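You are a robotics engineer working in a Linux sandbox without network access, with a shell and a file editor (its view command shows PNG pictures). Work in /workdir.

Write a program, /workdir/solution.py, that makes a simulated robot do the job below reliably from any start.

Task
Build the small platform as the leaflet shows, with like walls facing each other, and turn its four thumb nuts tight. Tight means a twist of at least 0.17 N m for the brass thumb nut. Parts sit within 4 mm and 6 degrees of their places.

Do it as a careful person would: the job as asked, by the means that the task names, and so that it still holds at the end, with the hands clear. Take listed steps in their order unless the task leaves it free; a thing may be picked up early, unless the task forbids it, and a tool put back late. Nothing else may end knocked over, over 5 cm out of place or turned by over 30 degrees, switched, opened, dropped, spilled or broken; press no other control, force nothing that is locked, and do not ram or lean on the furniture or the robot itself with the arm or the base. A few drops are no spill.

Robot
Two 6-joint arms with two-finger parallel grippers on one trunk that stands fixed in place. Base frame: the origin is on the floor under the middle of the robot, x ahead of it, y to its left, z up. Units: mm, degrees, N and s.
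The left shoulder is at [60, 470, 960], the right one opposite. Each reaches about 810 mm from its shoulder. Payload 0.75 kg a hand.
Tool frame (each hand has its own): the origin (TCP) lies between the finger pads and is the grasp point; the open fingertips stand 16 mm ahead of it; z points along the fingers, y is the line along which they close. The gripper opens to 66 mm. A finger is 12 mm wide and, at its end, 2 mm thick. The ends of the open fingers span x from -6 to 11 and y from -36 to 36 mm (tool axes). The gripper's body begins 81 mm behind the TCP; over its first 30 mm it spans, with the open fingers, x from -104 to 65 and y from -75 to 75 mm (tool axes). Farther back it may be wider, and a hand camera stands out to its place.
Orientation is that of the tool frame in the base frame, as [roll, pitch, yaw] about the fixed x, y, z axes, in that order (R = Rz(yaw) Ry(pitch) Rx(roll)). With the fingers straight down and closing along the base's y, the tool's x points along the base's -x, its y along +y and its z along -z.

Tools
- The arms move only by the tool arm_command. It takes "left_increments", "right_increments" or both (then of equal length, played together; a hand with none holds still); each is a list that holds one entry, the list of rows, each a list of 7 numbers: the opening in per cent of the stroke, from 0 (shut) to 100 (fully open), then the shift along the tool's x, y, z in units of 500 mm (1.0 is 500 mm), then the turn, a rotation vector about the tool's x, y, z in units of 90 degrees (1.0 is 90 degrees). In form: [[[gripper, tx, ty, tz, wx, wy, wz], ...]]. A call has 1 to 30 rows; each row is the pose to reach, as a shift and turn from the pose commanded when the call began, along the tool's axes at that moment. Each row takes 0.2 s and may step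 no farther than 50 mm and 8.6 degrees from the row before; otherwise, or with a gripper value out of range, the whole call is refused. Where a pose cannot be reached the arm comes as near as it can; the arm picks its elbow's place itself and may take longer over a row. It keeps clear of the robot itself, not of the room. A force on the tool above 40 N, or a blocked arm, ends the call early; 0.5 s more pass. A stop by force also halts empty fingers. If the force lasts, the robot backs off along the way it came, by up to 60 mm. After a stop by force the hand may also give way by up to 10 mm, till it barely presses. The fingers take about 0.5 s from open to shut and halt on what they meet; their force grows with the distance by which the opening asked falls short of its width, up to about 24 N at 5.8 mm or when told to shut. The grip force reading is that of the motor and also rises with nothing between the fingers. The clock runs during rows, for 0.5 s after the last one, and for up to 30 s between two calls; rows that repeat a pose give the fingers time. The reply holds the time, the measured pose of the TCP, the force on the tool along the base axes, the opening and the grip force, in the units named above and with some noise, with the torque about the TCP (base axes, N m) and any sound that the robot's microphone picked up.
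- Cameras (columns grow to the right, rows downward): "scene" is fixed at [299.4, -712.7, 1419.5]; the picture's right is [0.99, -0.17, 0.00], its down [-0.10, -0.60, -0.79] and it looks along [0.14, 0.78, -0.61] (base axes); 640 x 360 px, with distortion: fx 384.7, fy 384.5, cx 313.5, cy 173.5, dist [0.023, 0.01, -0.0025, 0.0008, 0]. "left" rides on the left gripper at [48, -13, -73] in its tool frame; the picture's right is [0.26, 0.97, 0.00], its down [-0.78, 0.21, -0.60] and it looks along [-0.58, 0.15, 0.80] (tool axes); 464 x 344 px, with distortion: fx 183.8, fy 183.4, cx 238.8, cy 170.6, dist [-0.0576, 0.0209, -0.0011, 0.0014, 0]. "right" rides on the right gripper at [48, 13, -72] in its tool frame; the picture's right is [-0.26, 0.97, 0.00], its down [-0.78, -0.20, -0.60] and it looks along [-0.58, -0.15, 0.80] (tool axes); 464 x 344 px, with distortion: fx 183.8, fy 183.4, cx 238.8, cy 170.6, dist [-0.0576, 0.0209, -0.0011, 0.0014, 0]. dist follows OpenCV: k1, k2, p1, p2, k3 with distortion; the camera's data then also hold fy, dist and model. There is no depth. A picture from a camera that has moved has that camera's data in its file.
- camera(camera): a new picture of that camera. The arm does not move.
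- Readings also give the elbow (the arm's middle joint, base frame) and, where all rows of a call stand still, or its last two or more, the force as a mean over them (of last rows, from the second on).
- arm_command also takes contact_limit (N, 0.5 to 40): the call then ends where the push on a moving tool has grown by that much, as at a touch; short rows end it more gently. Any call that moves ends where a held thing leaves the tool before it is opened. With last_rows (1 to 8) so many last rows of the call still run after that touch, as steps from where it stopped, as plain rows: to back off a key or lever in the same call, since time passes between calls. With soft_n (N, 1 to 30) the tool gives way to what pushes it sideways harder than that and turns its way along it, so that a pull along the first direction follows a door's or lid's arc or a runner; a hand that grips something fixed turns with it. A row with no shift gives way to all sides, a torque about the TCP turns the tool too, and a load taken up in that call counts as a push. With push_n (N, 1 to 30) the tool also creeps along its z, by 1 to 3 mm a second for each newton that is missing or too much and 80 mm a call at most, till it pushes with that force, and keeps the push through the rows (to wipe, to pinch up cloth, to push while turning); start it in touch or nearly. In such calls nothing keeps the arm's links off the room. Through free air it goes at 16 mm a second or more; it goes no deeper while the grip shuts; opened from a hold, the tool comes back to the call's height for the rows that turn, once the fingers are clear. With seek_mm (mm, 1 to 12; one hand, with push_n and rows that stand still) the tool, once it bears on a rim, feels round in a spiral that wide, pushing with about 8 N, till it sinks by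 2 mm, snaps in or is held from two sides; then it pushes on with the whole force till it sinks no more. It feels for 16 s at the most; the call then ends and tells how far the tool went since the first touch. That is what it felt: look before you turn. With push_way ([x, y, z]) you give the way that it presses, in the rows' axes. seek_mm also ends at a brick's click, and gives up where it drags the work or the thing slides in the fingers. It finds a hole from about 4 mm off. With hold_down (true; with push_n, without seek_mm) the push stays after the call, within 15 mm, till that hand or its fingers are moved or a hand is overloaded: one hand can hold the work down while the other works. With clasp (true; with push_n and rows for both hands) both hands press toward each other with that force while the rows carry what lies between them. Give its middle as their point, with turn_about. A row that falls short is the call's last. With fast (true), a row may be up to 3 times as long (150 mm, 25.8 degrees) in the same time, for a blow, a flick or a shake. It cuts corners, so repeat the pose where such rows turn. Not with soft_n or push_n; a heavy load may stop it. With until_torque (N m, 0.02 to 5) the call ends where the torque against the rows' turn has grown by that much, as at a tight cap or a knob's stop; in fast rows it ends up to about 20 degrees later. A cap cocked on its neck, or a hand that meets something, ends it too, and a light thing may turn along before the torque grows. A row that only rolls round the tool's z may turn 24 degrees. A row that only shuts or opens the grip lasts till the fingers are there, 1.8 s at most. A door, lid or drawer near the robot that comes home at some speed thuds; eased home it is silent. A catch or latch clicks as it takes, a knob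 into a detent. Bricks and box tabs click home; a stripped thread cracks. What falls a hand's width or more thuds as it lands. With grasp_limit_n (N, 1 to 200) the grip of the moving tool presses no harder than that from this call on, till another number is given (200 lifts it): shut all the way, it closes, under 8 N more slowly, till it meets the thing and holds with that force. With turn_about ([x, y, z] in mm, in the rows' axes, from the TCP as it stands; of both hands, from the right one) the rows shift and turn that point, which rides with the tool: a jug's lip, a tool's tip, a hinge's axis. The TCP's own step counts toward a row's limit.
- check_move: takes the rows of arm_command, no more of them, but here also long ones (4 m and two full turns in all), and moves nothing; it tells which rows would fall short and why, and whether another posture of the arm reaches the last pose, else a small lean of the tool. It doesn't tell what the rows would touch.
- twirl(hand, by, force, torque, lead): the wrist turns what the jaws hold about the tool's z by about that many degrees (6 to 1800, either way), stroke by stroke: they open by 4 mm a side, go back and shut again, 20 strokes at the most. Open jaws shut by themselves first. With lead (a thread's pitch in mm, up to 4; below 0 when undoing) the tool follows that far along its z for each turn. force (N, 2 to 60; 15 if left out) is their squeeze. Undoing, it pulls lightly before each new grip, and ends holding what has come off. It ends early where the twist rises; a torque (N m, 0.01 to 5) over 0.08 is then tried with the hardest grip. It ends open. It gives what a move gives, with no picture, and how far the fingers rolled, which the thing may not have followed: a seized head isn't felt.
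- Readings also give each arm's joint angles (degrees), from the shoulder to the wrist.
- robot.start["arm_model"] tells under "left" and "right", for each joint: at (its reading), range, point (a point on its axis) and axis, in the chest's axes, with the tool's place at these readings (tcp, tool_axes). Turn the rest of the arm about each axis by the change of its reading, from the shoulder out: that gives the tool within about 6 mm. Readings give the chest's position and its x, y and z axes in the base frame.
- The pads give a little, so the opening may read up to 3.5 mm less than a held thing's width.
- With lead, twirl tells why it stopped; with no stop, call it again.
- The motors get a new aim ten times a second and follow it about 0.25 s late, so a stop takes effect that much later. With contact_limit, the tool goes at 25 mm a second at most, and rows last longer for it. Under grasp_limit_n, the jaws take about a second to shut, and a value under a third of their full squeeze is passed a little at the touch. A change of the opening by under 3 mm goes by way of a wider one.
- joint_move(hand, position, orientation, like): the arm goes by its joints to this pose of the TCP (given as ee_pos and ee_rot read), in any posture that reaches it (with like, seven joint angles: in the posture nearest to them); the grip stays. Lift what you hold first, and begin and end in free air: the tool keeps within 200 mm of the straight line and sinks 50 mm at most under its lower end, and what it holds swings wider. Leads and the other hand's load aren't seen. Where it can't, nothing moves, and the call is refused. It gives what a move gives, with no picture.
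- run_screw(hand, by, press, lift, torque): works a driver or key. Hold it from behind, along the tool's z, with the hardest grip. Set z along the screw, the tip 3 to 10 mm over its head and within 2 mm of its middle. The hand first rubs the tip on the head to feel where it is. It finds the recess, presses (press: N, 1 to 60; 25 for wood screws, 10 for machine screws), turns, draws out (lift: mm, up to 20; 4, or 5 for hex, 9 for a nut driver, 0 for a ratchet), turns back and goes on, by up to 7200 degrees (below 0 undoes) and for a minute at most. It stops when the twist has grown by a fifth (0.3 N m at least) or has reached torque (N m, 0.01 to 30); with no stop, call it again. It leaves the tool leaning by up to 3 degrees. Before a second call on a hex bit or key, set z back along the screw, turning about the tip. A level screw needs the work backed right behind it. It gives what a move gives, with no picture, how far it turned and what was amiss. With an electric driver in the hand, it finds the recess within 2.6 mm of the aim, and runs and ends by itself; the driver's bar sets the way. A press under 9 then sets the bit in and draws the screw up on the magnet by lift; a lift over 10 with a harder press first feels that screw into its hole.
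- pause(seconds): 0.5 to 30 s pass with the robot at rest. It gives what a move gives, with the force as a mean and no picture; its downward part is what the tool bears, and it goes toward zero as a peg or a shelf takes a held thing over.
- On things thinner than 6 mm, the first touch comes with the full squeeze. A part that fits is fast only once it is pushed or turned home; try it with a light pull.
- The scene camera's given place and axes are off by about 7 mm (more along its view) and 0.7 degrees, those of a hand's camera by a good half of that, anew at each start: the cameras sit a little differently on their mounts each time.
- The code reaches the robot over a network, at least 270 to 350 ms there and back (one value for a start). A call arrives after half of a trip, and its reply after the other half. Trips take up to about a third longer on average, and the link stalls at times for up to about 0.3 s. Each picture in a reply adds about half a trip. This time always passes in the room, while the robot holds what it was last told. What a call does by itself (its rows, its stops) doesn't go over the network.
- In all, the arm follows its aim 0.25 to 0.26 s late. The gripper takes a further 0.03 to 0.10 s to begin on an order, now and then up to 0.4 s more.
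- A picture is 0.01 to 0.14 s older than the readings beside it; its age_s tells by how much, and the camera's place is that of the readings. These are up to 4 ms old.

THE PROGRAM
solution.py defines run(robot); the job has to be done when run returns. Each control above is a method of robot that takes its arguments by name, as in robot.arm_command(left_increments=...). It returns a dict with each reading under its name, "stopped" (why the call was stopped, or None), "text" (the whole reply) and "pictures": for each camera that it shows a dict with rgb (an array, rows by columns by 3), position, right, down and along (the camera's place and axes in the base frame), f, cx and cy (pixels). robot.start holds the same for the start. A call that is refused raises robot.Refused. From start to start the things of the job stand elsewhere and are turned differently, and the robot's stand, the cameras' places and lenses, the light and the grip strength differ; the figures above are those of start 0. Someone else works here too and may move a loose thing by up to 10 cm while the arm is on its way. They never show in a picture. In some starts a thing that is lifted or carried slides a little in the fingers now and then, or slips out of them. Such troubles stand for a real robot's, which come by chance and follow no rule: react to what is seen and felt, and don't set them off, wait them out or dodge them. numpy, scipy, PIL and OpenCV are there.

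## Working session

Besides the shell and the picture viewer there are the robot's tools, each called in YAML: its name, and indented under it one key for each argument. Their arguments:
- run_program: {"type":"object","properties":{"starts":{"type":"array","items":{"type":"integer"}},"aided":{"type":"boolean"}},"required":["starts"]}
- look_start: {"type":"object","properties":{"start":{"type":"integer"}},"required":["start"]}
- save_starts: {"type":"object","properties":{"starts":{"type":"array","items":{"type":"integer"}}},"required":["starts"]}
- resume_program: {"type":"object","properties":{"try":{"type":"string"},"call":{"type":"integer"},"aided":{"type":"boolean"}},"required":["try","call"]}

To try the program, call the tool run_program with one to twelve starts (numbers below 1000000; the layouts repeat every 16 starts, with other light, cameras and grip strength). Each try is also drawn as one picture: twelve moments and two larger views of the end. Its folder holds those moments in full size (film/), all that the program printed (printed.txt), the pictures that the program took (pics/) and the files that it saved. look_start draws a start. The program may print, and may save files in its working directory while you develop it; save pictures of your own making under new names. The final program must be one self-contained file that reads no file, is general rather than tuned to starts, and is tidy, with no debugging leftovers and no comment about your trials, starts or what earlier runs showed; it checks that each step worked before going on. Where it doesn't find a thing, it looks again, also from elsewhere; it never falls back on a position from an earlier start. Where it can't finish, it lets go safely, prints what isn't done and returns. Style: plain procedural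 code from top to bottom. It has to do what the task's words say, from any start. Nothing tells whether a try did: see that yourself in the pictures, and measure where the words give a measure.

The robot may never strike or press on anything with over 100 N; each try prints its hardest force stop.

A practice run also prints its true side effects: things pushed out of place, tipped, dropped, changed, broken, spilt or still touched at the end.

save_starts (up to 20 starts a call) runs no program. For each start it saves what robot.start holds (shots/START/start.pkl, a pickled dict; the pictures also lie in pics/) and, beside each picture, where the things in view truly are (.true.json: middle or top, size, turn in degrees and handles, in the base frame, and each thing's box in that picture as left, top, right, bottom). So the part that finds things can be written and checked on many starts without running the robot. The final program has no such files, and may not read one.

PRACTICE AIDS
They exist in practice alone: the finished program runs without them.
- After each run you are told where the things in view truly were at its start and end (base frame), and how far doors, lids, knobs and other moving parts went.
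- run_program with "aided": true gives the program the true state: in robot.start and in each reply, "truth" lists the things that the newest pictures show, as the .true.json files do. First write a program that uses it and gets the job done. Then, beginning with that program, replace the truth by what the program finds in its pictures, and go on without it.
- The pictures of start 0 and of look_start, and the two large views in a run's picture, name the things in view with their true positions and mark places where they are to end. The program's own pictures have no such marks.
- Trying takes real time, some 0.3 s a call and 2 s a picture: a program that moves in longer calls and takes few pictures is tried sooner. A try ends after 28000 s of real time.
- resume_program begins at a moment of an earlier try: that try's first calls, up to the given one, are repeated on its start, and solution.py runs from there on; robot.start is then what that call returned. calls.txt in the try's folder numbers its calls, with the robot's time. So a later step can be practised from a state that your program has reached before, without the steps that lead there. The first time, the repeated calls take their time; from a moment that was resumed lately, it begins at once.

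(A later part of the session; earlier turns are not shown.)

```bash
cd /workdir && cat src/p1_geometry.py src/p2_motion.py
```

```text
"""Builds the small platform: posts, white walls, black walls, top plate, thumb nuts.

The hand cameras find every part by fitting a model of its edges, and the same fits calibrate the
arms. The loose base is drawn to where the hands can work on it. Units: mm, radians, N.
"""
from contextlib import suppress

import cv2
import numpy as np
from scipy.ndimage import median_filter, minimum_filter1d
from scipy.optimize import least_squares, linear_sum_assignment
from scipy.spatial.transform import Rotation
from scipy.stats import theilslopes

DEG = np.pi / 180
X, Y, Z = np.eye(3)

# ---------------------------------------------------------------- the kit

TABLE = 740.0
ROD_AT, ROD_TOP = 67.5, 129.0
BASE_TOP, POCKET_FLOOR = 14.0, 10.0
POST_TOP = POCKET_FLOOR + 100.0
PLATE_TOP = POST_TOP + 6.0
THREAD_TOP = PLATE_TOP + 6.0
CORNERS = np.array([[1, 1, 0], [-1, 1, 0], [-1, -1, 0], [1, -1, 0]], float)
# Half length, half width and height. A thing's origin is the middle of its underside.
SIZE = {"base": (90, 90, BASE_TOP), "post": (12.5, 12.5, 100), "panel": (60, 2.5, 95), "plate": (80, 80, 6),
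        "nut": (12, 12, 16), "rack": (50, 85, 30), "rest": (60, 60, 16), "rod": (3, 3, ROD_TOP),
        "platform": (86, 86, PLATE_TOP), "fingers": (0, 0, 0)}

# ---------------------------------------------------------------- the arms

SHOULDER = {"left": np.array([60.0, 470, 960]), "right": np.array([60.0, -470, 960])}
UPPER_ARM, FOREARM, HAND, ELBOW_BEND = 305.85, 300.0, 199.75, 11.23 * DEG
WRIST_REACH = 601.0
JOINT_LOW = np.array([-120, -60, 20, -100, 8, -166]) * DEG
JOINT_HIGH = np.array([120, 69.5, 165, 100, 118, 166]) * DEG
FINGERTIP, STROKE = 16.0, 66.2
STAND_FRONT, STAND_TOP, COLUMN_RADIUS = 170.0, 832.0, 80.0


class Trouble(Exception):
    """A step did not work out."""


# ---------------------------------------------------------------- poses

def turn(axis, angle):
    """Rotation matrix about a unit axis."""
    k = np.array([[0, -axis[2], axis[1]], [axis[2], 0, -axis[0]], [-axis[1], axis[0], 0]])
    return np.eye(3) + np.sin(angle) * k + (1 - np.cos(angle)) * k @ k


def unit(v):
    return v / (np.linalg.norm(v, axis=-1, keepdims=True) + 1e-12)


def from_rotvec(v):
    return turn(unit(v), np.linalg.norm(v))


def to_rotvec(R):
    return Rotation.from_matrix(R[:3, :3]).as_rotvec()


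def pose(R, p):
    T = np.eye(4)
    T[:3, :3], T[:3, 3] = R, p
    return T


def flat(x, y, yaw=0.0, z=TABLE):
    return pose(turn(Z, yaw), [x, y, z])


def inverse(T):
    return pose(T[:3, :3].T, -T[:3, 3] @ T[:3, :3])


def apply(T, points):
    return np.asarray(points) @ T[:3, :3].T + T[:3, 3]


def shifted(T, by):
    return pose(T[:3, :3], T[:3, 3] + by)


def twisted(T, twist, pivot=(0, 0, 0)):
    """T shifted by twist[:3] and turned by twist[3:] about a point given in its own frame."""
    R, point = from_rotvec(twist[3:]), apply(T, pivot)
    return pose(R, point + twist[:3] - R @ point) @ T


def yaw_of(T):
    return np.arctan2(T[1, 0], T[0, 0])


def lean_of(T):
    """Angle between a frame's z axis and the plumb line."""
    return np.arccos(min(1.0, abs(T[2, 2])))


def wrap(angle, period=2 * np.pi):
    return (angle + period / 2) % period - period / 2


# ---------------------------------------------------------------- kinematics

def forward(shoulder, q):
    waist = turn(Z, q[0])
    elbow = shoulder + waist @ turn(Y, q[1] + ELBOW_BEND) @ Z * UPPER_ARM
    forearm = waist @ turn(Y, q[1] + q[2])
    R = forearm @ turn(Z, q[3]) @ turn(Y, q[4]) @ turn(Z, q[5])
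    return pose(R, elbow + forearm[:, 2] * FOREARM + R[:, 2] * HAND)


def backward(shoulder, T):
    """Joint angles for a tool pose; out of reach, those of the stretched arm."""
    wrist = T[:3, 3] - T[:3, 2] * HAND - shoulder
    waist = np.arctan2(wrist[1], wrist[0])
    elbow = np.arccos(np.clip((wrist @ wrist - UPPER_ARM ** 2 - FOREARM ** 2) / (2 * UPPER_ARM * FOREARM), -1, 1))
    upper = (np.arctan2(np.hypot(wrist[0], wrist[1]), wrist[2])
             - np.arctan2(FOREARM * np.sin(elbow), UPPER_ARM + FOREARM * np.cos(elbow)))
    M = (turn(Z, waist) @ turn(Y, upper + elbow)).T @ T[:3, :3]
    return np.array([waist, upper - ELBOW_BEND, elbow + ELBOW_BEND, np.arctan2(M[1, 2], M[0, 2]),
                     np.arccos(np.clip(M[2, 2], -1, 1)), np.arctan2(M[2, 1], -M[2, 0])])


def tool_at(arm, q=None):
    """Where the tool truly is at these joint readings, or at the present ones."""
    return pose(arm["tilt"], arm["shoulder"]) @ forward(Z * 0, (arm["q"] if q is None else q) + arm["offsets"])


def joints_for(arm, T):
    """The joint readings at which the tool truly is at T."""
    return backward(Z * 0, inverse(pose(arm["tilt"], arm["shoulder"])) @ T) - arm["offsets"]


def reachable(arm, T):
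    q = joints_for(arm, T)
    return bool(np.all((q > JOINT_LOW) & (q < JOINT_HIGH)))


def stretch(arm, T):
    """How far the wrist is from the shoulder."""
    return np.linalg.norm(apply(T, -Z * HAND) - arm["shoulder"])


def pointing(heading, tilt=0.0, roll=0.0):
    """Tool axes with the fingers down, swung out by tilt towards heading; the camera is on the near side."""
    return turn(Z, heading) @ turn(Y, np.pi - tilt) @ turn(Z, roll)


def heading_to(arm, point):
    return np.arctan2(point[1] - arm["shoulder"][1], point[0] - arm["shoulder"][0])


def hand_on(arm, point, pad, roll=0.0):
    """The most upright tool pose that brings a point of the pads to a point in the room."""
    for tilt in range(60):
        R = pointing(heading_to(arm, point), tilt * DEG, roll)
        if stretch(arm, pose(R, point - R @ pad)) < WRIST_REACH:
            break
    return pose(R, point - R @ pad)


def around_shoulder(arm, inward, radius, z, tilt=0.0, roll=0.0):
    """A tool pose given by its bearing from the shoulder, counted towards the other arm."""
    heading = inward * arm["side"]
    place = arm["shoulder"] * [1, 1, 0] + turn(Z, heading) @ X * radius + Z * z
    return pose(pointing(heading, tilt, roll), place)


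# ---------------------------------------------------------------- moving a soft arm

# How far each joint's aim must lead before friction lets the joint follow.
FRICTION = np.array([0.25, 0.58, 0.4, 0.15, 0.15, 0.3]) * DEG
SHAKEN_FRICTION = FRICTION * [1, 0.6, 0.5, 1, 1, 1]
FIRM_TOUCH = 14.0


def new_arm(robot, name):
    side = 1 if name == "right" else -1
    axes = np.array([[-0.256 * side, 0.967, 0], [-0.7755, -0.2052 * side, -0.597], [-0.577, -0.1527 * side, 0.802]])
    arm = {"robot": robot, "name": name, "side": side, "shoulder": SHOULDER[name].copy(), "offsets": np.zeros(6),
           "mount": pose(Rotation.from_matrix(axes.T).as_matrix(), [48, 13 * side, -72]),
           "tilt": np.eye(3), "opening": STROKE, "held": None, "grip": None, "aim": None, "barred": []}
    order(arm, "pause", seconds=0.5)
    relax(arm)
    return arm


def order(arm, control, **arguments):
    """Calls one of the robot's controls and notes the readings; tells why the call was stopped, if it was."""
    try:
        reply = getattr(arm["robot"], control)(**arguments)
    except arm["robot"].Refused as refusal:
        raise Trouble(f"the robot refused: {refusal}") from refusal
    take_readings(arm, reply)
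    return reply["stopped"]


def take_readings(arm, reply):
    """Notes a reply's readings; the finer position reading polishes the joint angles."""
    name, side = arm["name"], arm["side"]
    q = np.delete(reply[name + "_joint angles"], 2) * [side, 1, 1, side, 1, side] * DEG
    place = forward(SHOULDER[name], q)[:3, 3]
    J = np.array([forward(SHOULDER[name], q + step)[:3, 3] - place for step in np.eye(6) * 0.01 * DEG]).T * 100
    arm["q"] = q + np.linalg.solve(J.T @ J + np.eye(6), J.T @ (reply[name + "_ee_pos"] - place)) * DEG
    arm["gap"] = reply[name + "_finger_gap"]
    arm["force"] = np.array(reply[name + "_wrist_force"])
    arm["torque"] = np.array(reply[name + "_ft_torque"])
    if arm["held"]:
        arm["held"]["T"] = tool_at(arm) @ arm["grip"]


def aim_for(arm, q):
    """The aim under which the joints, sagging but without friction, would rest at q."""
    fore = np.sin(q[1] + q[2])
    outward = forward(arm["shoulder"], q)[:3, 2] @ turn(Z, q[0])[:, 0]
    sag = np.array([0, 0.9 * np.sin(q[1] + ELBOW_BEND) + 0.65 * fore, 0.58 * fore + 0.35 * outward, 0, 0, 0]) * DEG
    return q - sag


def relax(arm):
    """Aims the arm at where it is, which also makes its aim known again after a call that set its own."""
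    arm["aim"] = aim_for(arm, arm["q"])
    T = forward(SHOULDER[arm["name"]], arm["aim"])
    like = np.insert(arm["aim"] * [arm["side"], 1, 1, arm["side"], 1, arm["side"]] / DEG, 2, 0)
    angles = Rotation.from_matrix(T[:3, :3]).as_euler("xyz", degrees=True)
    order(arm, "joint_move", hand=arm["name"], position=T[:3, 3].tolist(), orientation=angles.tolist(),
          like=like.tolist())


def send(arm, aims, gently=False):
    """Plays joint aims, one a row. A gentle move ends quietly at a firm touch."""
    shoulder, percent = SHOULDER[arm["name"]], float(np.clip(100 * arm["opening"] / STROKE, 0, 100))
    for first in range(0, len(aims), 30):
        chunk, back = aims[first:first + 30], inverse(forward(shoulder, arm["aim"]))
        steps = [back @ forward(shoulder, aim) for aim in chunk]
        rows = [[percent] + (step[:3, 3] / 500).tolist() + (to_rotvec(step) / (90 * DEG)).tolist() for step in steps]
        limit = {"contact_limit": FIRM_TOUCH} if gently else {}
        stop = order(arm, "arm_command", **{arm["name"] + "_increments": [rows]}, **limit)
        arm["aim"] = chunk[-1]
        if stop:
            relax(arm)
            if gently:
                return
            raise Trouble(f"the {arm['name']} arm was stopped: {stop}")


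def follow(arm, path, gently=False, friction=FRICTION):
    """Leads the joints along a path of readings, each aim ahead by the friction of the joints that move."""
    path, lead, aims = np.array([arm["q"]] + list(path)), np.zeros(6), []
    for before, q in zip(path, path[1:]):
        lead = np.clip(lead + (q - before) / (0.1 * DEG), -1, 1)
        aims.append(aim_for(arm, q) + friction * lead)
    send(arm, in_short_rows(arm, aims) + aims[-1:], gently)


def in_short_rows(arm, aims):
    """The aims, with more put in between wherever a step is longer than a row may be."""
    rows = [arm["aim"]]
    for aim in aims:
        last = rows[-1]
        step = inverse(forward(arm["shoulder"], last)) @ forward(arm["shoulder"], aim)
        count = 1 + int(max(np.linalg.norm(step[:3, 3]) / 47, np.linalg.norm(to_rotvec(step)) / (8.3 * DEG)))
        rows += list(np.linspace(last, aim, count + 1)[1:])
    return rows[1:]


def line(arm, start, end, pace):
    """Joint path for a straight tool path, pace mm a row."""
    shift, rotvec = end[:3, 3] - start[:3, 3], to_rotvec(end[:3, :3] @ start[:3, :3].T)
    count = 1 + int(max(np.linalg.norm(shift) / pace, np.linalg.norm(rotvec) / (6 * DEG)))
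    return [joints_for(arm, twisted(start, np.r_[shift, rotvec] * k / count)) for k in range(1, count + 1)]


def arc(arm, start, end):
    """Joint path straight between two postures, easing into its end."""
    probes = [tool_at(arm, q) for q in np.linspace(start, end, 9)]
    steps = [inverse(a) @ b for a, b in zip(probes, probes[1:])]
    count = 1 + int(8 * max(max(np.linalg.norm(s[:3, 3]) / 40, np.linalg.norm(to_rotvec(s)) / (7.5 * DEG))
                            for s in steps))
    return [start + (end - start) * k / count for k in list(range(1, count)) + [count - 0.3, count]]


def move(arm, T, pace=15.0):
    follow(arm, line(arm, tool_at(arm), T, pace))


def lower(arm, T):
    follow(arm, line(arm, tool_at(arm), T, 4), gently=True)


def circle_to(arm, T, point, radius, turns):
    """Goes slowly to T while waist and wrist swing a point that rides with the tool round in small circles."""
    start, end, swinging = arm["q"], joints_for(arm, T), np.eye(6)[[0, 4]] * DEG
    reach = [(apply(tool_at(arm, end + step), point) - apply(T, point))[:2] for step in swinging]
    path = []
    for phase in np.linspace(0, 1, 7 * turns + 1)[1:]:
        swing = turn(Z, 2 * np.pi * turns * phase)[:2, 0] * radius * min(1, 2 * turns * min(phase, 1 - phase))
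        path.append(start + (end - start) * phase + swing @ np.linalg.inv(reach) @ swinging)
    follow(arm, path, gently=True, friction=SHAKEN_FRICTION)


def roll_by(arm, angle):
    """Turns the last joint alone."""
    steps = np.linspace(0, angle, 2 + int(abs(angle) / (23 * DEG)))[1:]
    send(arm, [arm["aim"] + np.eye(6)[5] * step for step in steps])


def open_to(arm, gap):
    arm["opening"] = gap
    send(arm, in_short_rows(arm, [aim_for(arm, arm["q"])] * 2))
```

```bash
cd /workdir && cat src/p5_room.py
```

```text
# ---------------------------------------------------------------- keeping clear

def of_kind(world, kind):
    return [thing for thing in world["things"] if thing["kind"] == kind]


def loose(world, kind):
    return [thing for thing in of_kind(world, kind) if thing["seat"] is None]


def seated(world, *kinds):
    return [thing for thing in world["things"] if thing["seat"] is not None and thing["kind"] in kinds]


def all_but(world, *things):
    return [other for other in world["things"] if not any(other is thing for thing in things)]


def distance_in_plan(points, thing):
    """How far points are from a thing, seen from above."""
    away = (points - middle_of(thing)) * [1, 1, 0] @ thing["T"][:3, :3]
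    return np.linalg.norm(np.maximum(abs(away) - np.array(thing["size"]) * [1, 1, 0.5], 0), axis=-1)


def put_base(world, T):
    """Notes a new pose of the base, and with it of everything that is seated on it."""
    world["base"]["T"] = T
    for thing in world["things"]:
        if thing["seat"] is not None:
            thing["T"] = T @ thing["seat"]


AMPLE = 20.0
FINGER_BALLS = np.array([[x, y, 16 - 59 * t, 3 * t] for t in np.linspace(0, 1, 11)
                         for x in np.linspace(-2 - 19 * t, 8 + 11 * t, 3 + int(3 * t))
                         for y in np.linspace(8 * t, 2.4 + 23 * t, 2 + int(2 * t))]
                        + [[x, 20, z, 15] for x in (-14, 14) for z in (-55, -72)])
BODY_BALLS = np.array([[x, y, -84, 15] for x in (-9, 9) for y in np.linspace(-62, 62, 9)]
                      + [[x, y, -79, 14] for x in (32, 52) for y in (-13, 13)]
                      + [[x, y, -116, 22] for x in (-50, -72, -90) for y in (-10, 10)]
                      + [[-8, 0, -112, 32]] + [[0, 0, z, 40] for z in (-145, -172, -200)])


def surface_points(thing, spacing=10):
    half = np.array(thing["size"]) * [1, 1, 0.5]
    axes = [np.linspace(-side, side, 2 + int(2 * side / spacing)) for side in half]
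    return np.stack(np.meshgrid(*axes), -1).reshape(-1, 3) + Z * half[2]


def room_around(world, balls, things):
    """How far these balls stay from the things and from the leaflet, which leans back from its foot."""
    points, radii = balls[:, :3], balls[:, 3]
    height = points[:, 2] - TABLE
    ahead = np.interp(points[:, 1], GRID[0, :, 1], world["far edge"]) - points[:, 0]
    least = np.min(np.maximum(0.9 * ahead + 0.4 * height, height - 270) - radii)
    low, high = (points - radii[:, None]).min(0), (points + radii[:, None]).max(0)
    for thing in things:
        middle, half = middle_of(thing), np.multiply(thing["size"], [1, 1, 0.5])
        if np.all(np.maximum(low - middle, middle - high) - abs(thing["T"][:3, :3]) @ half < AMPLE):
            beyond = np.maximum(abs((points - middle) @ thing["T"][:3, :3]) - half, 0)
            least = min(least, np.min(np.linalg.norm(beyond, axis=1) - radii))
    return min(least, AMPLE)


def room_from_robot(arm, balls):
    """How far these balls stay outside the margin that the robot keeps round its stand and the arm's column."""
    stand = np.linalg.norm(np.maximum(balls[:, [0, 2]] - [STAND_FRONT, STAND_TOP], 0), axis=1)
    column = np.linalg.norm(balls[:, :2] - arm["shoulder"][:2], axis=1) - COLUMN_RADIUS
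    return np.min(np.minimum(stand, column) - balls[:, 3]) - 10


def hand_room(world, arm, T, gap, things):
    """How far hand and forearm stay from the things; below zero where they would meet the table or the robot."""
    finger = FINGER_BALLS + [0, gap / 2, 0, 0]
    hand = np.vstack([finger, finger * [1, -1, 1, 1], BODY_BALLS])
    hand[:, :3] = apply(T, hand[:, :3])
    if np.min(hand[:, 2] - 1.3 * hand[:, 3]) < TABLE:
        return -1.0
    q = backward(arm["shoulder"], T)
    forearm = hand[-1, :3] - np.arange(40, 300, 40)[:, None] * (turn(Z, q[0]) @ turn(Y, q[1] + q[2]))[:, 2]
    balls = np.vstack([hand, np.c_[forearm, np.full(len(forearm), 36)]])
    return min(room_around(world, balls, things), room_from_robot(arm, hand))


def raised(arm, T, by):
    """A pose that much higher, drawn in towards the shoulder as far as the arm's reach demands."""
    wrist = T[:3, 3] + Z * by - T[:3, 2] * HAND - arm["shoulder"]
    excess = np.hypot(*wrist[:2]) - np.sqrt(WRIST_REACH ** 2 - wrist[2] ** 2)
    return shifted(T, Z * by - unit(wrist * [1, 1, 0]) * max(excess, 0))


def way_up(arm, T, height):
    """Joint path from a pose up to where the fingers, or what they hold, hang this high over the table."""
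    lowest = T[2, 3] - FINGERTIP
    if arm["held"]:
        lowest = min(lowest, apply(T @ arm["grip"], box_corners(arm["held"]))[:, 2].min())
    rise = max(TABLE + height - lowest, 0)
    return [joints_for(arm, raised(arm, T, by) if by else T) for by in np.linspace(0, rise, 2 + int(rise / 25))]


def path_room(world, arm, path):
    things, rooms = all_but(world, arm["held"]), []
    for q in path:
        T = tool_at(arm, q)
        rooms.append(hand_room(world, arm, T, max(arm["opening"], arm["gap"]), things))
        if arm["held"]:
            points = apply(T @ arm["grip"], surface_points(arm["held"]))
            rooms.append(room_around(world, np.c_[points, np.zeros(len(points))], things))
    return min(rooms)


def park(world, arm):
    rest = around_shoulder(arm, 0, 230, 1050)
    if np.linalg.norm(tool_at(arm)[:3, 3] - rest[:3, 3]) > 60:
        cross(world, arm, rest)


def cross(world, arm, goal):
    """Goes up, over everything and down to the goal."""
    for height in (160, 200, 240, 300):
        up, down = way_up(arm, tool_at(arm), height), way_up(arm, goal, height)[::-1]
        over = arc(arm, up[-1], down[0])
        if path_room(world, arm, over) > 15:
            break
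    follow(arm, up[1:] + over + down[1:])


def travel(world, arm, goal):
    """Sends the other arm out of the way, and this one to the goal."""
    for other in world["arms"]:
        if other is not arm:
            park(world, other)
    cross(world, arm, goal)


# ---------------------------------------------------------------- taking stock

GOOD_FIT, FAIR_FIT = 0.62, 0.52
# Bearing, radius, tilt and roll of the poses from which an arm looks over its half of the table.
OVERVIEW = [(-10, 240, 0, -15), (25, 260, 0, -15), (58, 340, 0, -15), (58, 490, 18, -15), (25, 480, 18, -15),
            (-8, 460, 18, -15)]
SECOND_OVERVIEW = [(0, 560, 25, 135), (25, 570, 25, 135), (50, 560, 25, 135), (62, 430, 5, 60), (30, 400, 0, 60),
                   (0, 380, 0, -70), (30, 540, 20, -100)]
# Tool height, tilt, roll and swing to the side of the poses from which an arm looks at one place.
CLOSE_VIEWS = [(1000, 5, -110, 0), (940, 0, -45, 0), (960, 25, 0, 40), (960, 25, 0, -40), (940, 0, 45, 0),
               (1000, 5, 110, 0)]
NEAR_VIEWS = [(800, 10, 0, 0), (800, 0, -90, 0), (800, 0, 90, 0)]
COUNT = {"plate": 1, "rack": 1, "post": 4, "nut": 4}


def nearest_of(arms, point):
    return min(arms, key=lambda arm: np.linalg.norm(point - arm["shoulder"]))


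def nearest_free_arm(world, point):
    return nearest_of([arm for arm in world["arms"] if not arm["held"]], point)


def view_of(arm, point, z, tilt, roll, aside):
    """A tool pose from which the hand's camera sees a point clear of the fingers; None if there is none."""
    sight = arm["mount"][:3, :3] @ [0, -0.33, 1]
    for more in range(0, 60, 5):
        R = pointing(heading_to(arm, point) + aside * DEG, (tilt + more) * DEG, roll * DEG)
        eye, way = R @ arm["mount"][:3, 3], R @ sight
        T = pose(R, point - eye + way * (z + eye[2] - point[2]) / way[2])
        if way[2] < -0.3 and reachable(arm, shifted(T, Z * 30)):
            return T
    return None


def look_from(world, arm, poses):
    shots = []
    if not arm["held"]:
        arm["opening"] = STROKE
    for T in poses:
        if T is not None and hand_room(world, arm, T, STROKE, all_but(world, arm["held"])) > 15:
            travel(world, arm, T)
            shots.append(take_shot(arm))
    return shots


def look_over(world, arm, views):
    return look_from(world, arm, [around_shoulder(arm, bearing * DEG, radius, 1060, tilt * DEG, roll * DEG * arm["side"])
                                  for bearing, radius, tilt, roll in views])


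def look_at(world, arm, point, views):
    return look_from(world, arm, [view_of(arm, point, *view) for view in views])


def overlaps(thing, others):
    return any(hidden(middle_of(a) + 0.01, middle_of(a)[None], [b])[0]
               for other in others for a, b in ((thing, other), (other, thing)))


def confirm(world, shots, thing, reach):
    """Seeks a resting thing close to where it is thought to be; returns its edges' share of support."""
    round_thing = thing["kind"] == "nut" and lean_of(thing["T"]) < 1
    return pin_down(shots, thing, reach, 0 if round_thing else reach * DEG, world["things"])


def best_pose(world, shots, thing, poses, reach, yaw_range):
    """Gives a thing the one of these poses that fits best, in doubt the first; returns its edges' share of support."""
    results = []
    for T in poses:
        thing["T"] = T
        results.append((pin_down(shots, thing, reach, yaw_range * DEG, world["things"]), thing["T"]))
    best = max(results, key=lambda result: result[0])
    support, thing["T"] = best if best[0] > results[0][0] + 0.06 else results[0]
    log("hint", thing["kind"], P(thing["T"]), ' '.join('%d' % (100 * result[0]) for result in results))
    return support


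def find(world, shots, kind, floor):
    """Adds those missing things of a kind that the pictures show on the table, or that high up on the assembly."""
    for poses, reach, yaw_range in hints([dict(shot, T=shifted(shot["T"], -Z * floor)) for shot in shots], kind):
        poses = [shifted(T, Z * floor) for T in poses]
        thing = new_thing(kind, poses[0])
        if overlaps(thing, world["things"]) or (floor and distance_in_plan(middle_of(thing), world["base"]) > 0):
            continue
        if (best_pose(world, shots, thing, poses, reach, yaw_range) > FAIR_FIT
                and confirm(world, shots, thing, 12) > GOOD_FIT and not overlaps(thing, world["things"])):
            world["things"].append(thing)
            if kind == "rack":
                stock_rack(world, shots, thing)
        if kind not in missing(world):
            break


def examine(world, nut):
    """Looks from close by which way up a nut lies."""
    x, y, z = middle_of(nut)
    floor = max(height for height in (0, BASE_TOP, PLATE_TOP) if TABLE + height < z)
    shots = look_at(world, nearest_free_arm(world, middle_of(nut)), middle_of(nut), NEAR_VIEWS + CLOSE_VIEWS[1:4])
    best_pose(world, shots, nut, nut_poses(flat(x, y, 0, TABLE + floor)), 6, 15)
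    for shot in shots[:3]: snap(shot, [nut], world["things"])
    log("examined", len(shots), round(np.arccos(np.clip(nut["T"][2, 2], -1, 1)) / DEG), true_place(nut))


def find_table_edges(world, shots):
    """Notes, for each y, where the free table begins and where the leaflet or the wall ends it."""
    plan = seen_from_above(shots, "dull", [0])
    for thing in world["things"]:
        plan[np.all(abs(apply(inverse(thing["T"]), GRID))[..., :2] < np.add(thing["size"][:2], 10), 2)] = -1
    run, ys = np.cumsum(plan, 0), GRID[0, :, 1]
    slope, middle = theilslopes(GRID[np.argmax(run[:70], 0), 0, 0][50:-50], ys[50:-50])[:2]
    world["near edge"] = middle + slope * ys
    run = np.cumsum(plan - 0.5, 0)
    world["far edge"] = minimum_filter1d(median_filter(GRID[np.argmin(run, 0), 0, 0], 21), 9)


def brightness(shots, panel, others):
    points = apply(panel["T"], [[x, y, 85] for x in (-40, 0, 40) for y in (-2.5, 2.5)])
    values = []
    for shot in shots:
        pixels = project(shot, points)
        shown = sample(shot["free"], pixels) & ~hidden(shot["T"][:3, 3], points, others)
        values += list(sample(shot["rgb"], pixels[shown]).mean(1))
    return np.median(values) if values else 0.0


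def stock_rack(world, shots, rack):
    """Adds the panels that stand in the rack; the two lighter ones are the white ones."""
    panels = [new_thing("panel", rack["T"] @ slot) for slot in RACK_SLOTS]
    world["things"] += panels
    panels.sort(key=lambda panel: brightness(shots, panel, world["things"]))
    log("panels", [brightness(shots, panel, world["things"]) for panel in panels])
    for panel, colour in zip(panels, ("black", "black", "white", "white")):
        panel["colour"] = colour


def missing(world):
    return [kind for kind in COUNT if len(of_kind(world, kind)) < COUNT[kind]]


def take_stock(world, shots):
    """Finds the missing things in the pictures, and takes more from other places as long as any are missing."""
    floors = [0] + [PLATE_TOP if seated(world, "plate") else BASE_TOP] * world["surveyed"]
    for arm in [None] + world["arms"]:
        if arm and missing(world):
            shots += look_over(world, arm, SECOND_OVERVIEW)
        for floor in floors:
            for kind in missing(world):
                find(world, shots, kind, floor)
    for plate in loose(world, "plate"):
        x, y, z = middle_of(plate)
        if 12 < z - TABLE < 25:
            world["things"] = all_but(world, *of_kind(world, "rest")) + [new_thing("rest", flat(x, y, yaw_of(plate["T"])))]


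def survey(world, robot):
    """Calibrates both arms on the base, and finds all parts."""
    arms, shots = [new_arm(robot, name) for name in ("left", "right")], []
    world.update({"arms": arms, "things": [], "pulls": 0, "far edge": np.full(GRID.shape[1], GRID[-1, 0, 0])})
    for arm in arms:
        own = look_over(world, arm, OVERVIEW)
        open_to(arm, 25)
        own.append(take_shot(arm))
        if calibrate_mount(arm, own) < GOOD_FIT:
            raise Trouble(f"the {arm['name']} camera does not show the fingers")
        shots += own
    for arm in arms + [None]:
        sightings = base_sightings(shots)
        if sightings:
            break
        if not arm:
            raise Trouble("the base is not to be seen")
        shots += look_over(world, arm, SECOND_OVERVIEW)
    base = world["base"] = new_thing("base", middlemost([T for _, T in sightings]))
    for arm in arms[::-1]:
        shots += look_at(world, arm, base["T"][:3, 3] + Z * 25, CLOSE_VIEWS)
    for _ in range(2):
        calibrate_roughly(arms, shots, base)
    support = share(calibrate_finely(arms, shots, [base], [base], (4, 3, 2, 1.2, 0.8)))
    log("calibrated", support)
    if support < 0.68:
        raise Trouble("the pictures of the base do not agree")
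    world["things"] = [base] + [new_thing("rod", None, seat=pose(np.eye(3), c * ROD_AT)) for c in CORNERS]
    put_base(world, base["T"])
    take_stock(world, shots)
    marks = [thing for thing in world["things"] if thing["kind"] in ("base", "plate", "post", "nut")]
    calibrate_finely(arms, shots, marks, world["things"], (1.2, 0.8, 0.6))
    put_base(world, base["T"])
    find_table_edges(world, shots)
    world["surveyed"] = True
```

```bash
cd /workdir && cat src/p6_handling.py src/p7_seating.py
```

```text
# ---------------------------------------------------------------- ways to grip

# The height at which a part is gripped, the point of the pads that takes it there, its width, and the opening
# with which the fingers go round it. They close along the part's y.
GRIPS = {"post": (76, (3, 0, 6), 25, 48), "panel": (73, (3, 0, 6), 5, 22), "plate": (3, (3, 0, 8), 28, 44),
         "nut": (8, (3, 0, 12), 24, 44)}
# How far a part sinks from where it first meets the assembly to its seat.
ENTRY = {"post": ROD_TOP - POCKET_FLOOR, "panel": POST_TOP - BASE_TOP, "plate": ROD_TOP - POST_TOP,
         "nut": ROD_TOP - THREAD_TOP}
TURNS_ALIKE = {"post": 4, "panel": 2, "plate": 2, "nut": 12}
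SEATS = {"post": [pose(np.eye(3), corner * ROD_AT + Z * POCKET_FLOOR) for corner in CORNERS],
         "panel": [flat(0, 0, k * 90 * DEG, BASE_TOP) @ flat(0, ROD_AT, 0, 0) for k in (0, 2, 1, 3)],
         "plate": [flat(0, 0, k * 90 * DEG, POST_TOP) for k in (1, 0)],
         "nut": [pose(np.eye(3), corner * ROD_AT + Z * THREAD_TOP) for corner in CORNERS]}
IMPOSSIBLE = 100.0


def new_grasp(kind, tilt, offset=0, higher=0, twist=0):
    """The tool's pose on a part: tilted about the closing line, off the part's middle, or askew on it."""
    height, pad = GRIPS[kind][:2]
    R = pointing(twist * DEG, tilt * DEG)
    return {"T": pose(R, Z * (height + higher) - X * offset - R @ pad),
            "cost": (tilt / 25) ** 2 + (tilt < 0) + (offset / 30) ** 2 + (higher / 8) ** 2 + abs(twist),
            "seats": not twist and abs(tilt) <= 40}


# A panel is taken off its middle, so that the camera sees its end, but no farther than the posts allow. Grasps
# tilted by over 40 degrees serve to fetch a part from afar, or to stand it up again.
GRASPS = {"post": [new_grasp("post", tilt) for tilt in range(-50, 41, 10)]
          + [new_grasp("post", tilt, 0, 10, twist) for tilt in (50, 60, 70) for twist in range(-21, 22, 7)]
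          + [new_grasp("post", 90, 0, -20, twist) for twist in (-20, 0, 20)],
          "panel": [new_grasp("panel", *way)
                    for way in ((0, 28), (10, 16), (20, 24), (30, 22, 3), (40, 18, 8), (50, 32, 4))],
          "plate": [new_grasp("plate", tilt, 0, higher) for tilt in range(0, 41, 10) for higher in (0, 6.5)],
          "nut": [new_grasp("nut", tilt) for tilt in (-130, -90, -40, -25, 0, 12, 24, 36, 50, 65, 90, 115, 140)]}


def alike(kind, T):
    """All poses in which a part fills the same room as in T."""
    flips = [np.eye(4)] if kind == "nut" else [np.eye(4), upside_down(kind)]
    return [T @ flip @ flat(0, 0, 2 * np.pi * k / TURNS_ALIKE[kind], 0)
            for flip in flips for k in range(TURNS_ALIKE[kind])]


def toppled(part):
    return all(T[2, 2] < 0.9 for T in alike(part["kind"], part["T"]))


def obstacles(world, part):
    """What the hand must keep clear of at a part. The plate's rest is open under the windows."""
    return all_but(world, part, *of_kind(world, "rest") * (part["kind"] == "plate"))


def ways(world, arm, part, T, numbers, lift):
    """For each of these grasps by which the arm can lift the part from T: a cost, and the pose alike to use."""
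    kind, others, best = part["kind"], obstacles(world, part), {}
    poses, (shut, opened) = alike(kind, T), GRIPS[kind][2:]
    for number in numbers:
        grasp, options = GRASPS[kind][number], []
        for same in poses:
            tool = same @ grasp["T"]
            if tool[2, 2] > -0.3 or abs(tool[2, 1]) > 0.4:
                continue
            span = max(stretch(arm, tool), stretch(arm, shifted(tool, Z * lift)))
            if span < WRIST_REACH and reachable(arm, tool) and reachable(arm, raised(arm, tool, 170)):
                q = joints_for(arm, tool) / DEG
                strain = (q[5] / 140) ** 4 + (q[3] / 60) ** 2 + 2 * ramp(span, 560, 600)
                rebuffs = sum(np.linalg.norm(apply(tool - barred, [0, 70, -80])) < 25 for barred in arm["barred"])
                options.append((grasp["cost"] + strain + 8 * rebuffs, same))
        for cost, same in sorted(options, key=lambda option: option[0]):
            if cost < best.get(number, [np.inf])[0]:
                room = min(hand_room(world, arm, raised(arm, same @ grasp["T"], up), gap, others)
                           for up, gap in ((2, shut), (2, opened), (30, opened), (60, opened), (100, opened)))
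                cost += 3 * ramp(room, 12, 2)
                if room > 1 and cost < best.get(number, [np.inf])[0]:
                    best[number] = cost, same
    return best


def ways_to_pick(world, arm, part):
    return ways(world, arm, part, part["T"], range(len(GRASPS[part["kind"]])), 35)


def ways_to_seat(world, arm, part, seat):
    numbers = [number for number, grasp in enumerate(GRASPS[part["kind"]]) if grasp["seats"]]
    return ways(world, arm, part, world["base"]["T"] @ seat, numbers, ENTRY[part["kind"]] + 8)


# ---------------------------------------------------------------- picking and putting down

def miss(arm, T):
    """How far the tool, or the foot of what it holds, is from where T would have it."""
    point = arm["grip"][:3, 3] if arm["held"] else Z * 8
    return apply(tool_at(arm), point) - apply(T, point)


def nudge_to(arm, T, within):
    """Repeats short moves till the hand is close to T."""
    for _ in range(5):
        if np.linalg.norm(miss(arm, T) * [1, 1, 0.7]) < within:
            break
        lower(arm, T)
        log("  nudge", miss(arm, T))
    if np.linalg.norm(miss(arm, T)) > 6:
        arm["barred"].append(T)
        relax(arm)
        raise Trouble(f"something is in the {arm['name']} hand's way")


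def has_hold(arm):
    return bool(arm["held"]) and arm["gap"] > 0.8 * GRIPS[arm["held"]["kind"]][2] - 2.5


def pinch_point(part, grip):
    """The point of a held part's middle plane at which the pads hold it."""
    return apply(inverse(grip), GRIPS[part["kind"]][1]) * [1, 0, 1]


def fit_grip(shots, part, others, grip, widths):
    """Fits the held part's pose near this grip, once squared to the pads; returns the support and the grip found."""
    point = pinch_point(part, grip)
    grip = twisted(grip, np.r_[-apply(grip, point) * Y, np.cross(grip[:3, 1], Y) * np.sign(grip[1, 1])], point)
    pairs = [(shot, dict(part)) for shot in shots]

    def place(twist):
        for shot, copy in pairs:
            copy["T"] = shot["fingers"]["T"] @ twisted(grip, twist, point)

    tally = fit(pairs, place, np.array([2, 0.4, 2, 0.7 * DEG, 3 * DEG, 0.7 * DEG]), widths, others)
    unseen = np.maximum(part["expected"] - tally[:, 1:], 0)
    return share(tally + unseen * [0.45, 1]), inverse(shots[0]["fingers"]["T"]) @ pairs[0][1]["T"]


def check_grip(world, arm, *shots):
    """Measures how the part sits in the fingers, seeking wider if it has slid or turned there. In doubt it is taken
    to have moved the least."""
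    kind, tool, others = arm["held"]["kind"], tool_at(arm), seated(world, "post")
    if not has_hold(arm):
        raise Trouble(f"the {kind} is not in the fingers")
    part = dict(arm["held"], edges=HELD_EDGES[kind])
    part["expected"] = len(seen_edges(shots[-1], part, others)[0])
    if part["expected"] < 0.6 * len(seen_edges(shots[-1], part, [])[0]):
        return

    def merit(result):
        moved = [apply(result[1] - arm[known], box_corners(part)) for known in ("grip", "first grip")]
        return result[0] - 0.02 * np.sqrt(np.linalg.norm(moved, axis=2).mean(1).min())

    results = [fit_grip(shots, part, others, arm["grip"], (3, 2, 1.2, 0.8))]
    trace = [round(results[0][0], 2)]
    for enough, known, slips in ((0.88, arm["grip"], lattice((3, 3, 3), 3)),
                                 (0.8, arm["first grip"], lattice((4, 16, 16), 4) * [1, 1, 2] + Y * 12)):
        if max(results, key=merit)[0] < enough:
            guesses = [twisted(known, np.r_[X * aside - tool[2, :3] * down, Y * angle * DEG], pinch_point(part, known))
                       for aside, down, angle in slips]
            rough = sorted((fit_grip(shots, part, others, guess, (4, 2.5, 1.2)) for guess in guesses), key=merit)
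            results += [fit_grip(shots, part, others, near, (2, 1.2, 0.8)) for _, near in rough[-4:]]
            trace.append(round(max(results, key=merit)[0], 2))
    support, grip = max(results, key=merit)
    log("  grip", *trace, P(inverse(arm["grip"]) @ grip), "gap", arm["gap"], true_place(dict(part, T=tool @ grip)))
    arm["grip"], arm["held"]["T"] = grip, tool @ grip
    snap(shots[-1], [dict(part, T=tool @ grip)], others)
    if support < 0.4:
        raise Trouble(f"the {kind} is not in the fingers as it should be")


def pick(world, arm, part, T, number):
    """Grips a part, which stands as in T, and lifts it a little."""
    kind, grasp = part["kind"], GRASPS[part["kind"]][number]["T"]
    part["T"], arm["opening"] = T, GRIPS[kind][3]
    travel(world, arm, raised(arm, T @ grasp, np.interp(lean_of(T @ grasp) / DEG, [20, 45], [70, 45])))
    relax(arm)
    shot = take_shot(arm)
    support = confirm(world, [shot], part, 9)
    log("pick", kind, arm["name"], round(lean_of(grasp) / DEG), P(T), round(support, 2), P(inverse(T) @ part["T"]), true_place(part))
    snap(shot, [part], world["things"])
    if support < FAIR_FIT:
        part["T"] = T
        raise Trouble(f"the {kind} is not where it was")
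    part["home"] = part["T"]
    goal = part["T"] @ grasp
    move(arm, raised(arm, goal, 45))
    lower(arm, shifted(goal, Z * 2))
    nudge_to(arm, goal, 1.5)
    open_to(arm, 0)
    arm["held"] = part
    arm["grip"] = arm["first grip"] = inverse(tool_at(arm)) @ part["T"]
    log("  shut", arm["gap"], miss(arm, goal))
    move(arm, raised(arm, goal, 35), 6)
    log("  lifted", miss(arm, goal))
    if miss(arm, goal)[2] < 15:
        lower(arm, goal)
        let_go(arm)
        raise Trouble(f"the {kind} does not come free")
    check_grip(world, arm, take_shot(arm))


def holding(arm, T, height=0.0):
    """The tool pose that holds the part as in T, or that much higher."""
    return shifted(T @ inverse(arm["grip"]), Z * height)


def height_over(arm, T):
    """How far the highest corner of the held part's foot is above where it would be in T."""
    foot = CORNERS * arm["held"]["size"]
    return np.max((apply(arm["held"]["T"], foot) - apply(T, foot))[:, 2])


def ease_to(arm, T, height, radius, turns):
    circle_to(arm, holding(arm, T, height), arm["grip"][:3, 3], radius, turns)


def push_home(world, arm, T):
    """Lowers the part until it rests as in T, easing it on where it catches. Where the posts hold the hand up, a panel
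    may be left to glide the last bit."""
    catches = 0
    while catches < 4:
        height = height_over(arm, T)
        goal = max(height - 30, 6) if height > 12 else -3
        lower(arm, holding(arm, T, goal))
        log("  down", round(goal), miss(arm, holding(arm, T)), arm["force"])
        if height_over(arm, T) > goal + 5:
            catches += 1
            check_grip(world, arm, take_shot(arm))
            ease_to(arm, T, height_over(arm, T) - 6, 2.5, 3)
            log("  ease", miss(arm, holding(arm, T)), arm["force"])
        if goal < 0:
            check_grip(world, arm, take_shot(arm))
            if height_over(arm, T) < 2.5 + catches * (5 if arm["held"]["kind"] == "panel" else 1):
                return
            catches += 0.5
    raise Trouble(f"the {arm['held']['kind']} does not go all the way down")


def let_go(arm):
    kind, arm["held"] = arm["held"]["kind"], None
    open_to(arm, GRIPS[kind][3] - 4)
    move(arm, raised(arm, tool_at(arm), 70), 10)


def put_down(world, arm, T):
    part = arm["held"]
    travel(world, arm, raised(arm, holding(arm, T), 50))
    check_grip(world, arm, take_shot(arm))
    nudge_to(arm, holding(arm, T, 27), 2)
    if part["kind"] == "panel":
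        ease_to(arm, T, 15, 2.5, 8)
    push_home(world, arm, T)
    let_go(arm)
    part["T"] = shifted(T, (part["T"] - T)[:3, 3] * [1, 1, 0])
    shot = take_shot(arm)
    support = confirm(world, [shot], part, 10)
    log("put", P(T), "stands", round(support, 2), P(inverse(T) @ part["T"]))
    snap(shot, [part], world["things"])
    if support < FAIR_FIT:
        raise Trouble(f"the {part['kind']} does not stand where it was put")

# ---------------------------------------------------------------- watching the assembly

def solid(world):
    return all_but(world, *of_kind(world, "rod"))


def assembly(world):
    """The base with all that is seated on it, as one thing."""
    edges = [moved_edges(part["edges"], part["seat"]) for part in seated(world, *SEATS)]
    return new_thing("base", world["base"]["T"], edges=np.vstack([EDGES["base"]] + edges))


def locate_base(world, arm):
    """Measures where the assembly stands, seeking wider if it is not where it was; returns the pictures."""
    shots = []
    for views, reach, yaw_range in ((CLOSE_VIEWS[1:4], 9, 5), ([], 36, 20), (CLOSE_VIEWS[::5], 130, 45)):
        shots += look_at(world, arm, world["base"]["T"][:3, 3] + Z * 60, views)
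        whole = assembly(world)
        pin_down(shots, whole, reach, yaw_range * DEG, solid(world))
        before = world["base"]["T"]
        put_base(world, whole["T"])
        support = refine(shots, whole, [2, 2, 0, 0, 0, DEG], (1.5, 1.0, 0.7), solid(world))
        log("locate", arm["name"], len(shots), round(support, 2), P(whole["T"]), "moved", P(inverse(before) @ whole["T"]), true_place(whole))
        if support > 0.55:
            put_base(world, whole["T"])
            return shots
        for shot in shots: snap(shot, [whole], solid(world))
        put_base(world, before)
    raise Trouble("the base is not to be seen")


def sight_base(world, shot):
    """Corrects the base's pose from a close picture, as far as that shows it."""
    whole = assembly(world)
    count = len(seen_edges(shot, whole, solid(world))[0])
    support = refine([shot], whole, [1, 1, 0, 0, 0, 0.4 * DEG], (2, 1.2, 0.8), solid(world))
    log("  base", count, round(support, 2), P(inverse(world["base"]["T"]) @ whole["T"]))
    snap(shot, [whole], solid(world))
    if count > 60 and support < 0.35:
        raise Trouble("the base is not where it was")
    if count > 60 and support > 0.5:
        put_base(world, whole["T"])


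def sits_in(world, shots, part, seat):
    """Whether the pictures show the part in this seat. If not, it counts as loose, where it fits best over the seat."""
    place = part["T"] = world["base"]["T"] @ seat
    others = [other for other in solid(world) if other is not part]
    search(shots, part, [Z * 0], lattice((0, 0, 11), 1) + Z * 10, others)
    support = refine(shots, part, [1, 1, 1, 0, 0, 0], (1.5, 1.0, 0.7), others)
    log("inspect", part["kind"], round(support, 2), (part["T"] - place)[:3, 3], true_place(part))
    if support < 0.5 or np.linalg.norm((part["T"] - place)[:3, 3]) > 3:
        for shot in shots: snap(shot, [part], others)
        part["seat"] = None
        return False
    part["T"], part["seat"] = place, seat
    return True


def inspect(world, arm, part):
    if not sits_in(world, locate_base(world, arm), part, part["seat"]):
        raise Trouble(f"a {part['kind']} does not sit in its place")


# ---------------------------------------------------------------- seating a part

def hover(world, arm, seat):
    """Holds the part over its seat, and measures grip and base there; returns the part's pose where it will first
    meet the assembly."""
    entry = ENTRY[arm["held"]["kind"]]
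    for _ in range(3):
        mouth = shifted(world["base"]["T"] @ seat, Z * entry)
        goal = holding(arm, mouth)
        travel(world, arm, raised(arm, goal, 28))
        relax(arm)
        shot = take_shot(arm)
        check_grip(world, arm, shot)
        sight_base(world, shot)
        if np.linalg.norm(apply(holding(arm, mouth) - goal, -Z * 100)) < 8:
            break
    return shifted(world["base"]["T"] @ seat, Z * entry)


def enter(world, arm, mouth):
    """Lowers the part onto rod or slots, circling, and checks in two stages that it sinks in."""
    kind = arm["held"]["kind"]
    if not reachable(arm, holding(arm, mouth, 4)):
        raise Trouble(f"the {kind} cannot be brought over its place")
    move(arm, raised(arm, holding(arm, mouth), 24), 6)
    lower(arm, holding(arm, mouth, 5))
    nudge_to(arm, holding(arm, mouth, 4), 1.3)
    log("  over", miss(arm, holding(arm, mouth)), arm["force"])
    ease_to(arm, mouth, -6, 2.2, 8)
    log("  touch", miss(arm, holding(arm, mouth)), arm["force"])
    check_grip(world, arm, take_shot(arm))
    log("  first", round(height_over(arm, mouth), 1))
    depth = min(ENTRY[kind], 12)
    if height_over(arm, mouth) < -1:
        lower(arm, holding(arm, mouth, -depth - 2))
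        check_grip(world, arm, take_shot(arm))
        log("  second", round(height_over(arm, mouth), 1), arm["force"])
    if height_over(arm, mouth) > -0.5 * depth:
        raise Trouble(f"the {kind} does not go in")


def seat_part(world, arm, seat):
    """Seats the part in the hand. If it does not go in, the other hand looks where the base is, and it is tried a
    little aside."""
    part = arm["held"]
    part["bound for"] = seat
    for attempt in range(9):
        aside = turn(Z, attempt * 135 * DEG) @ X * (1.8 if attempt > 2 else 0)
        try:
            enter(world, arm, shifted(hover(world, arm, seat), aside))
            push_home(world, arm, world["base"]["T"] @ seat)
            break
        except Trouble:
            log("TROUBLE in seat", sys.exc_info()[1])
            askew = np.linalg.norm(to_rotvec(inverse(arm["first grip"]) @ arm["grip"])) > 20 * DEG
            if attempt == 8 or askew or not has_hold(arm):
                raise
            if attempt % 3 == 1:
                locate_base(world, nearest_free_arm(world, part["T"][:3, 3]))
    part["seat"] = seat
    let_go(arm)
    put_base(world, world["base"]["T"])
    inspect(world, arm, part)
```

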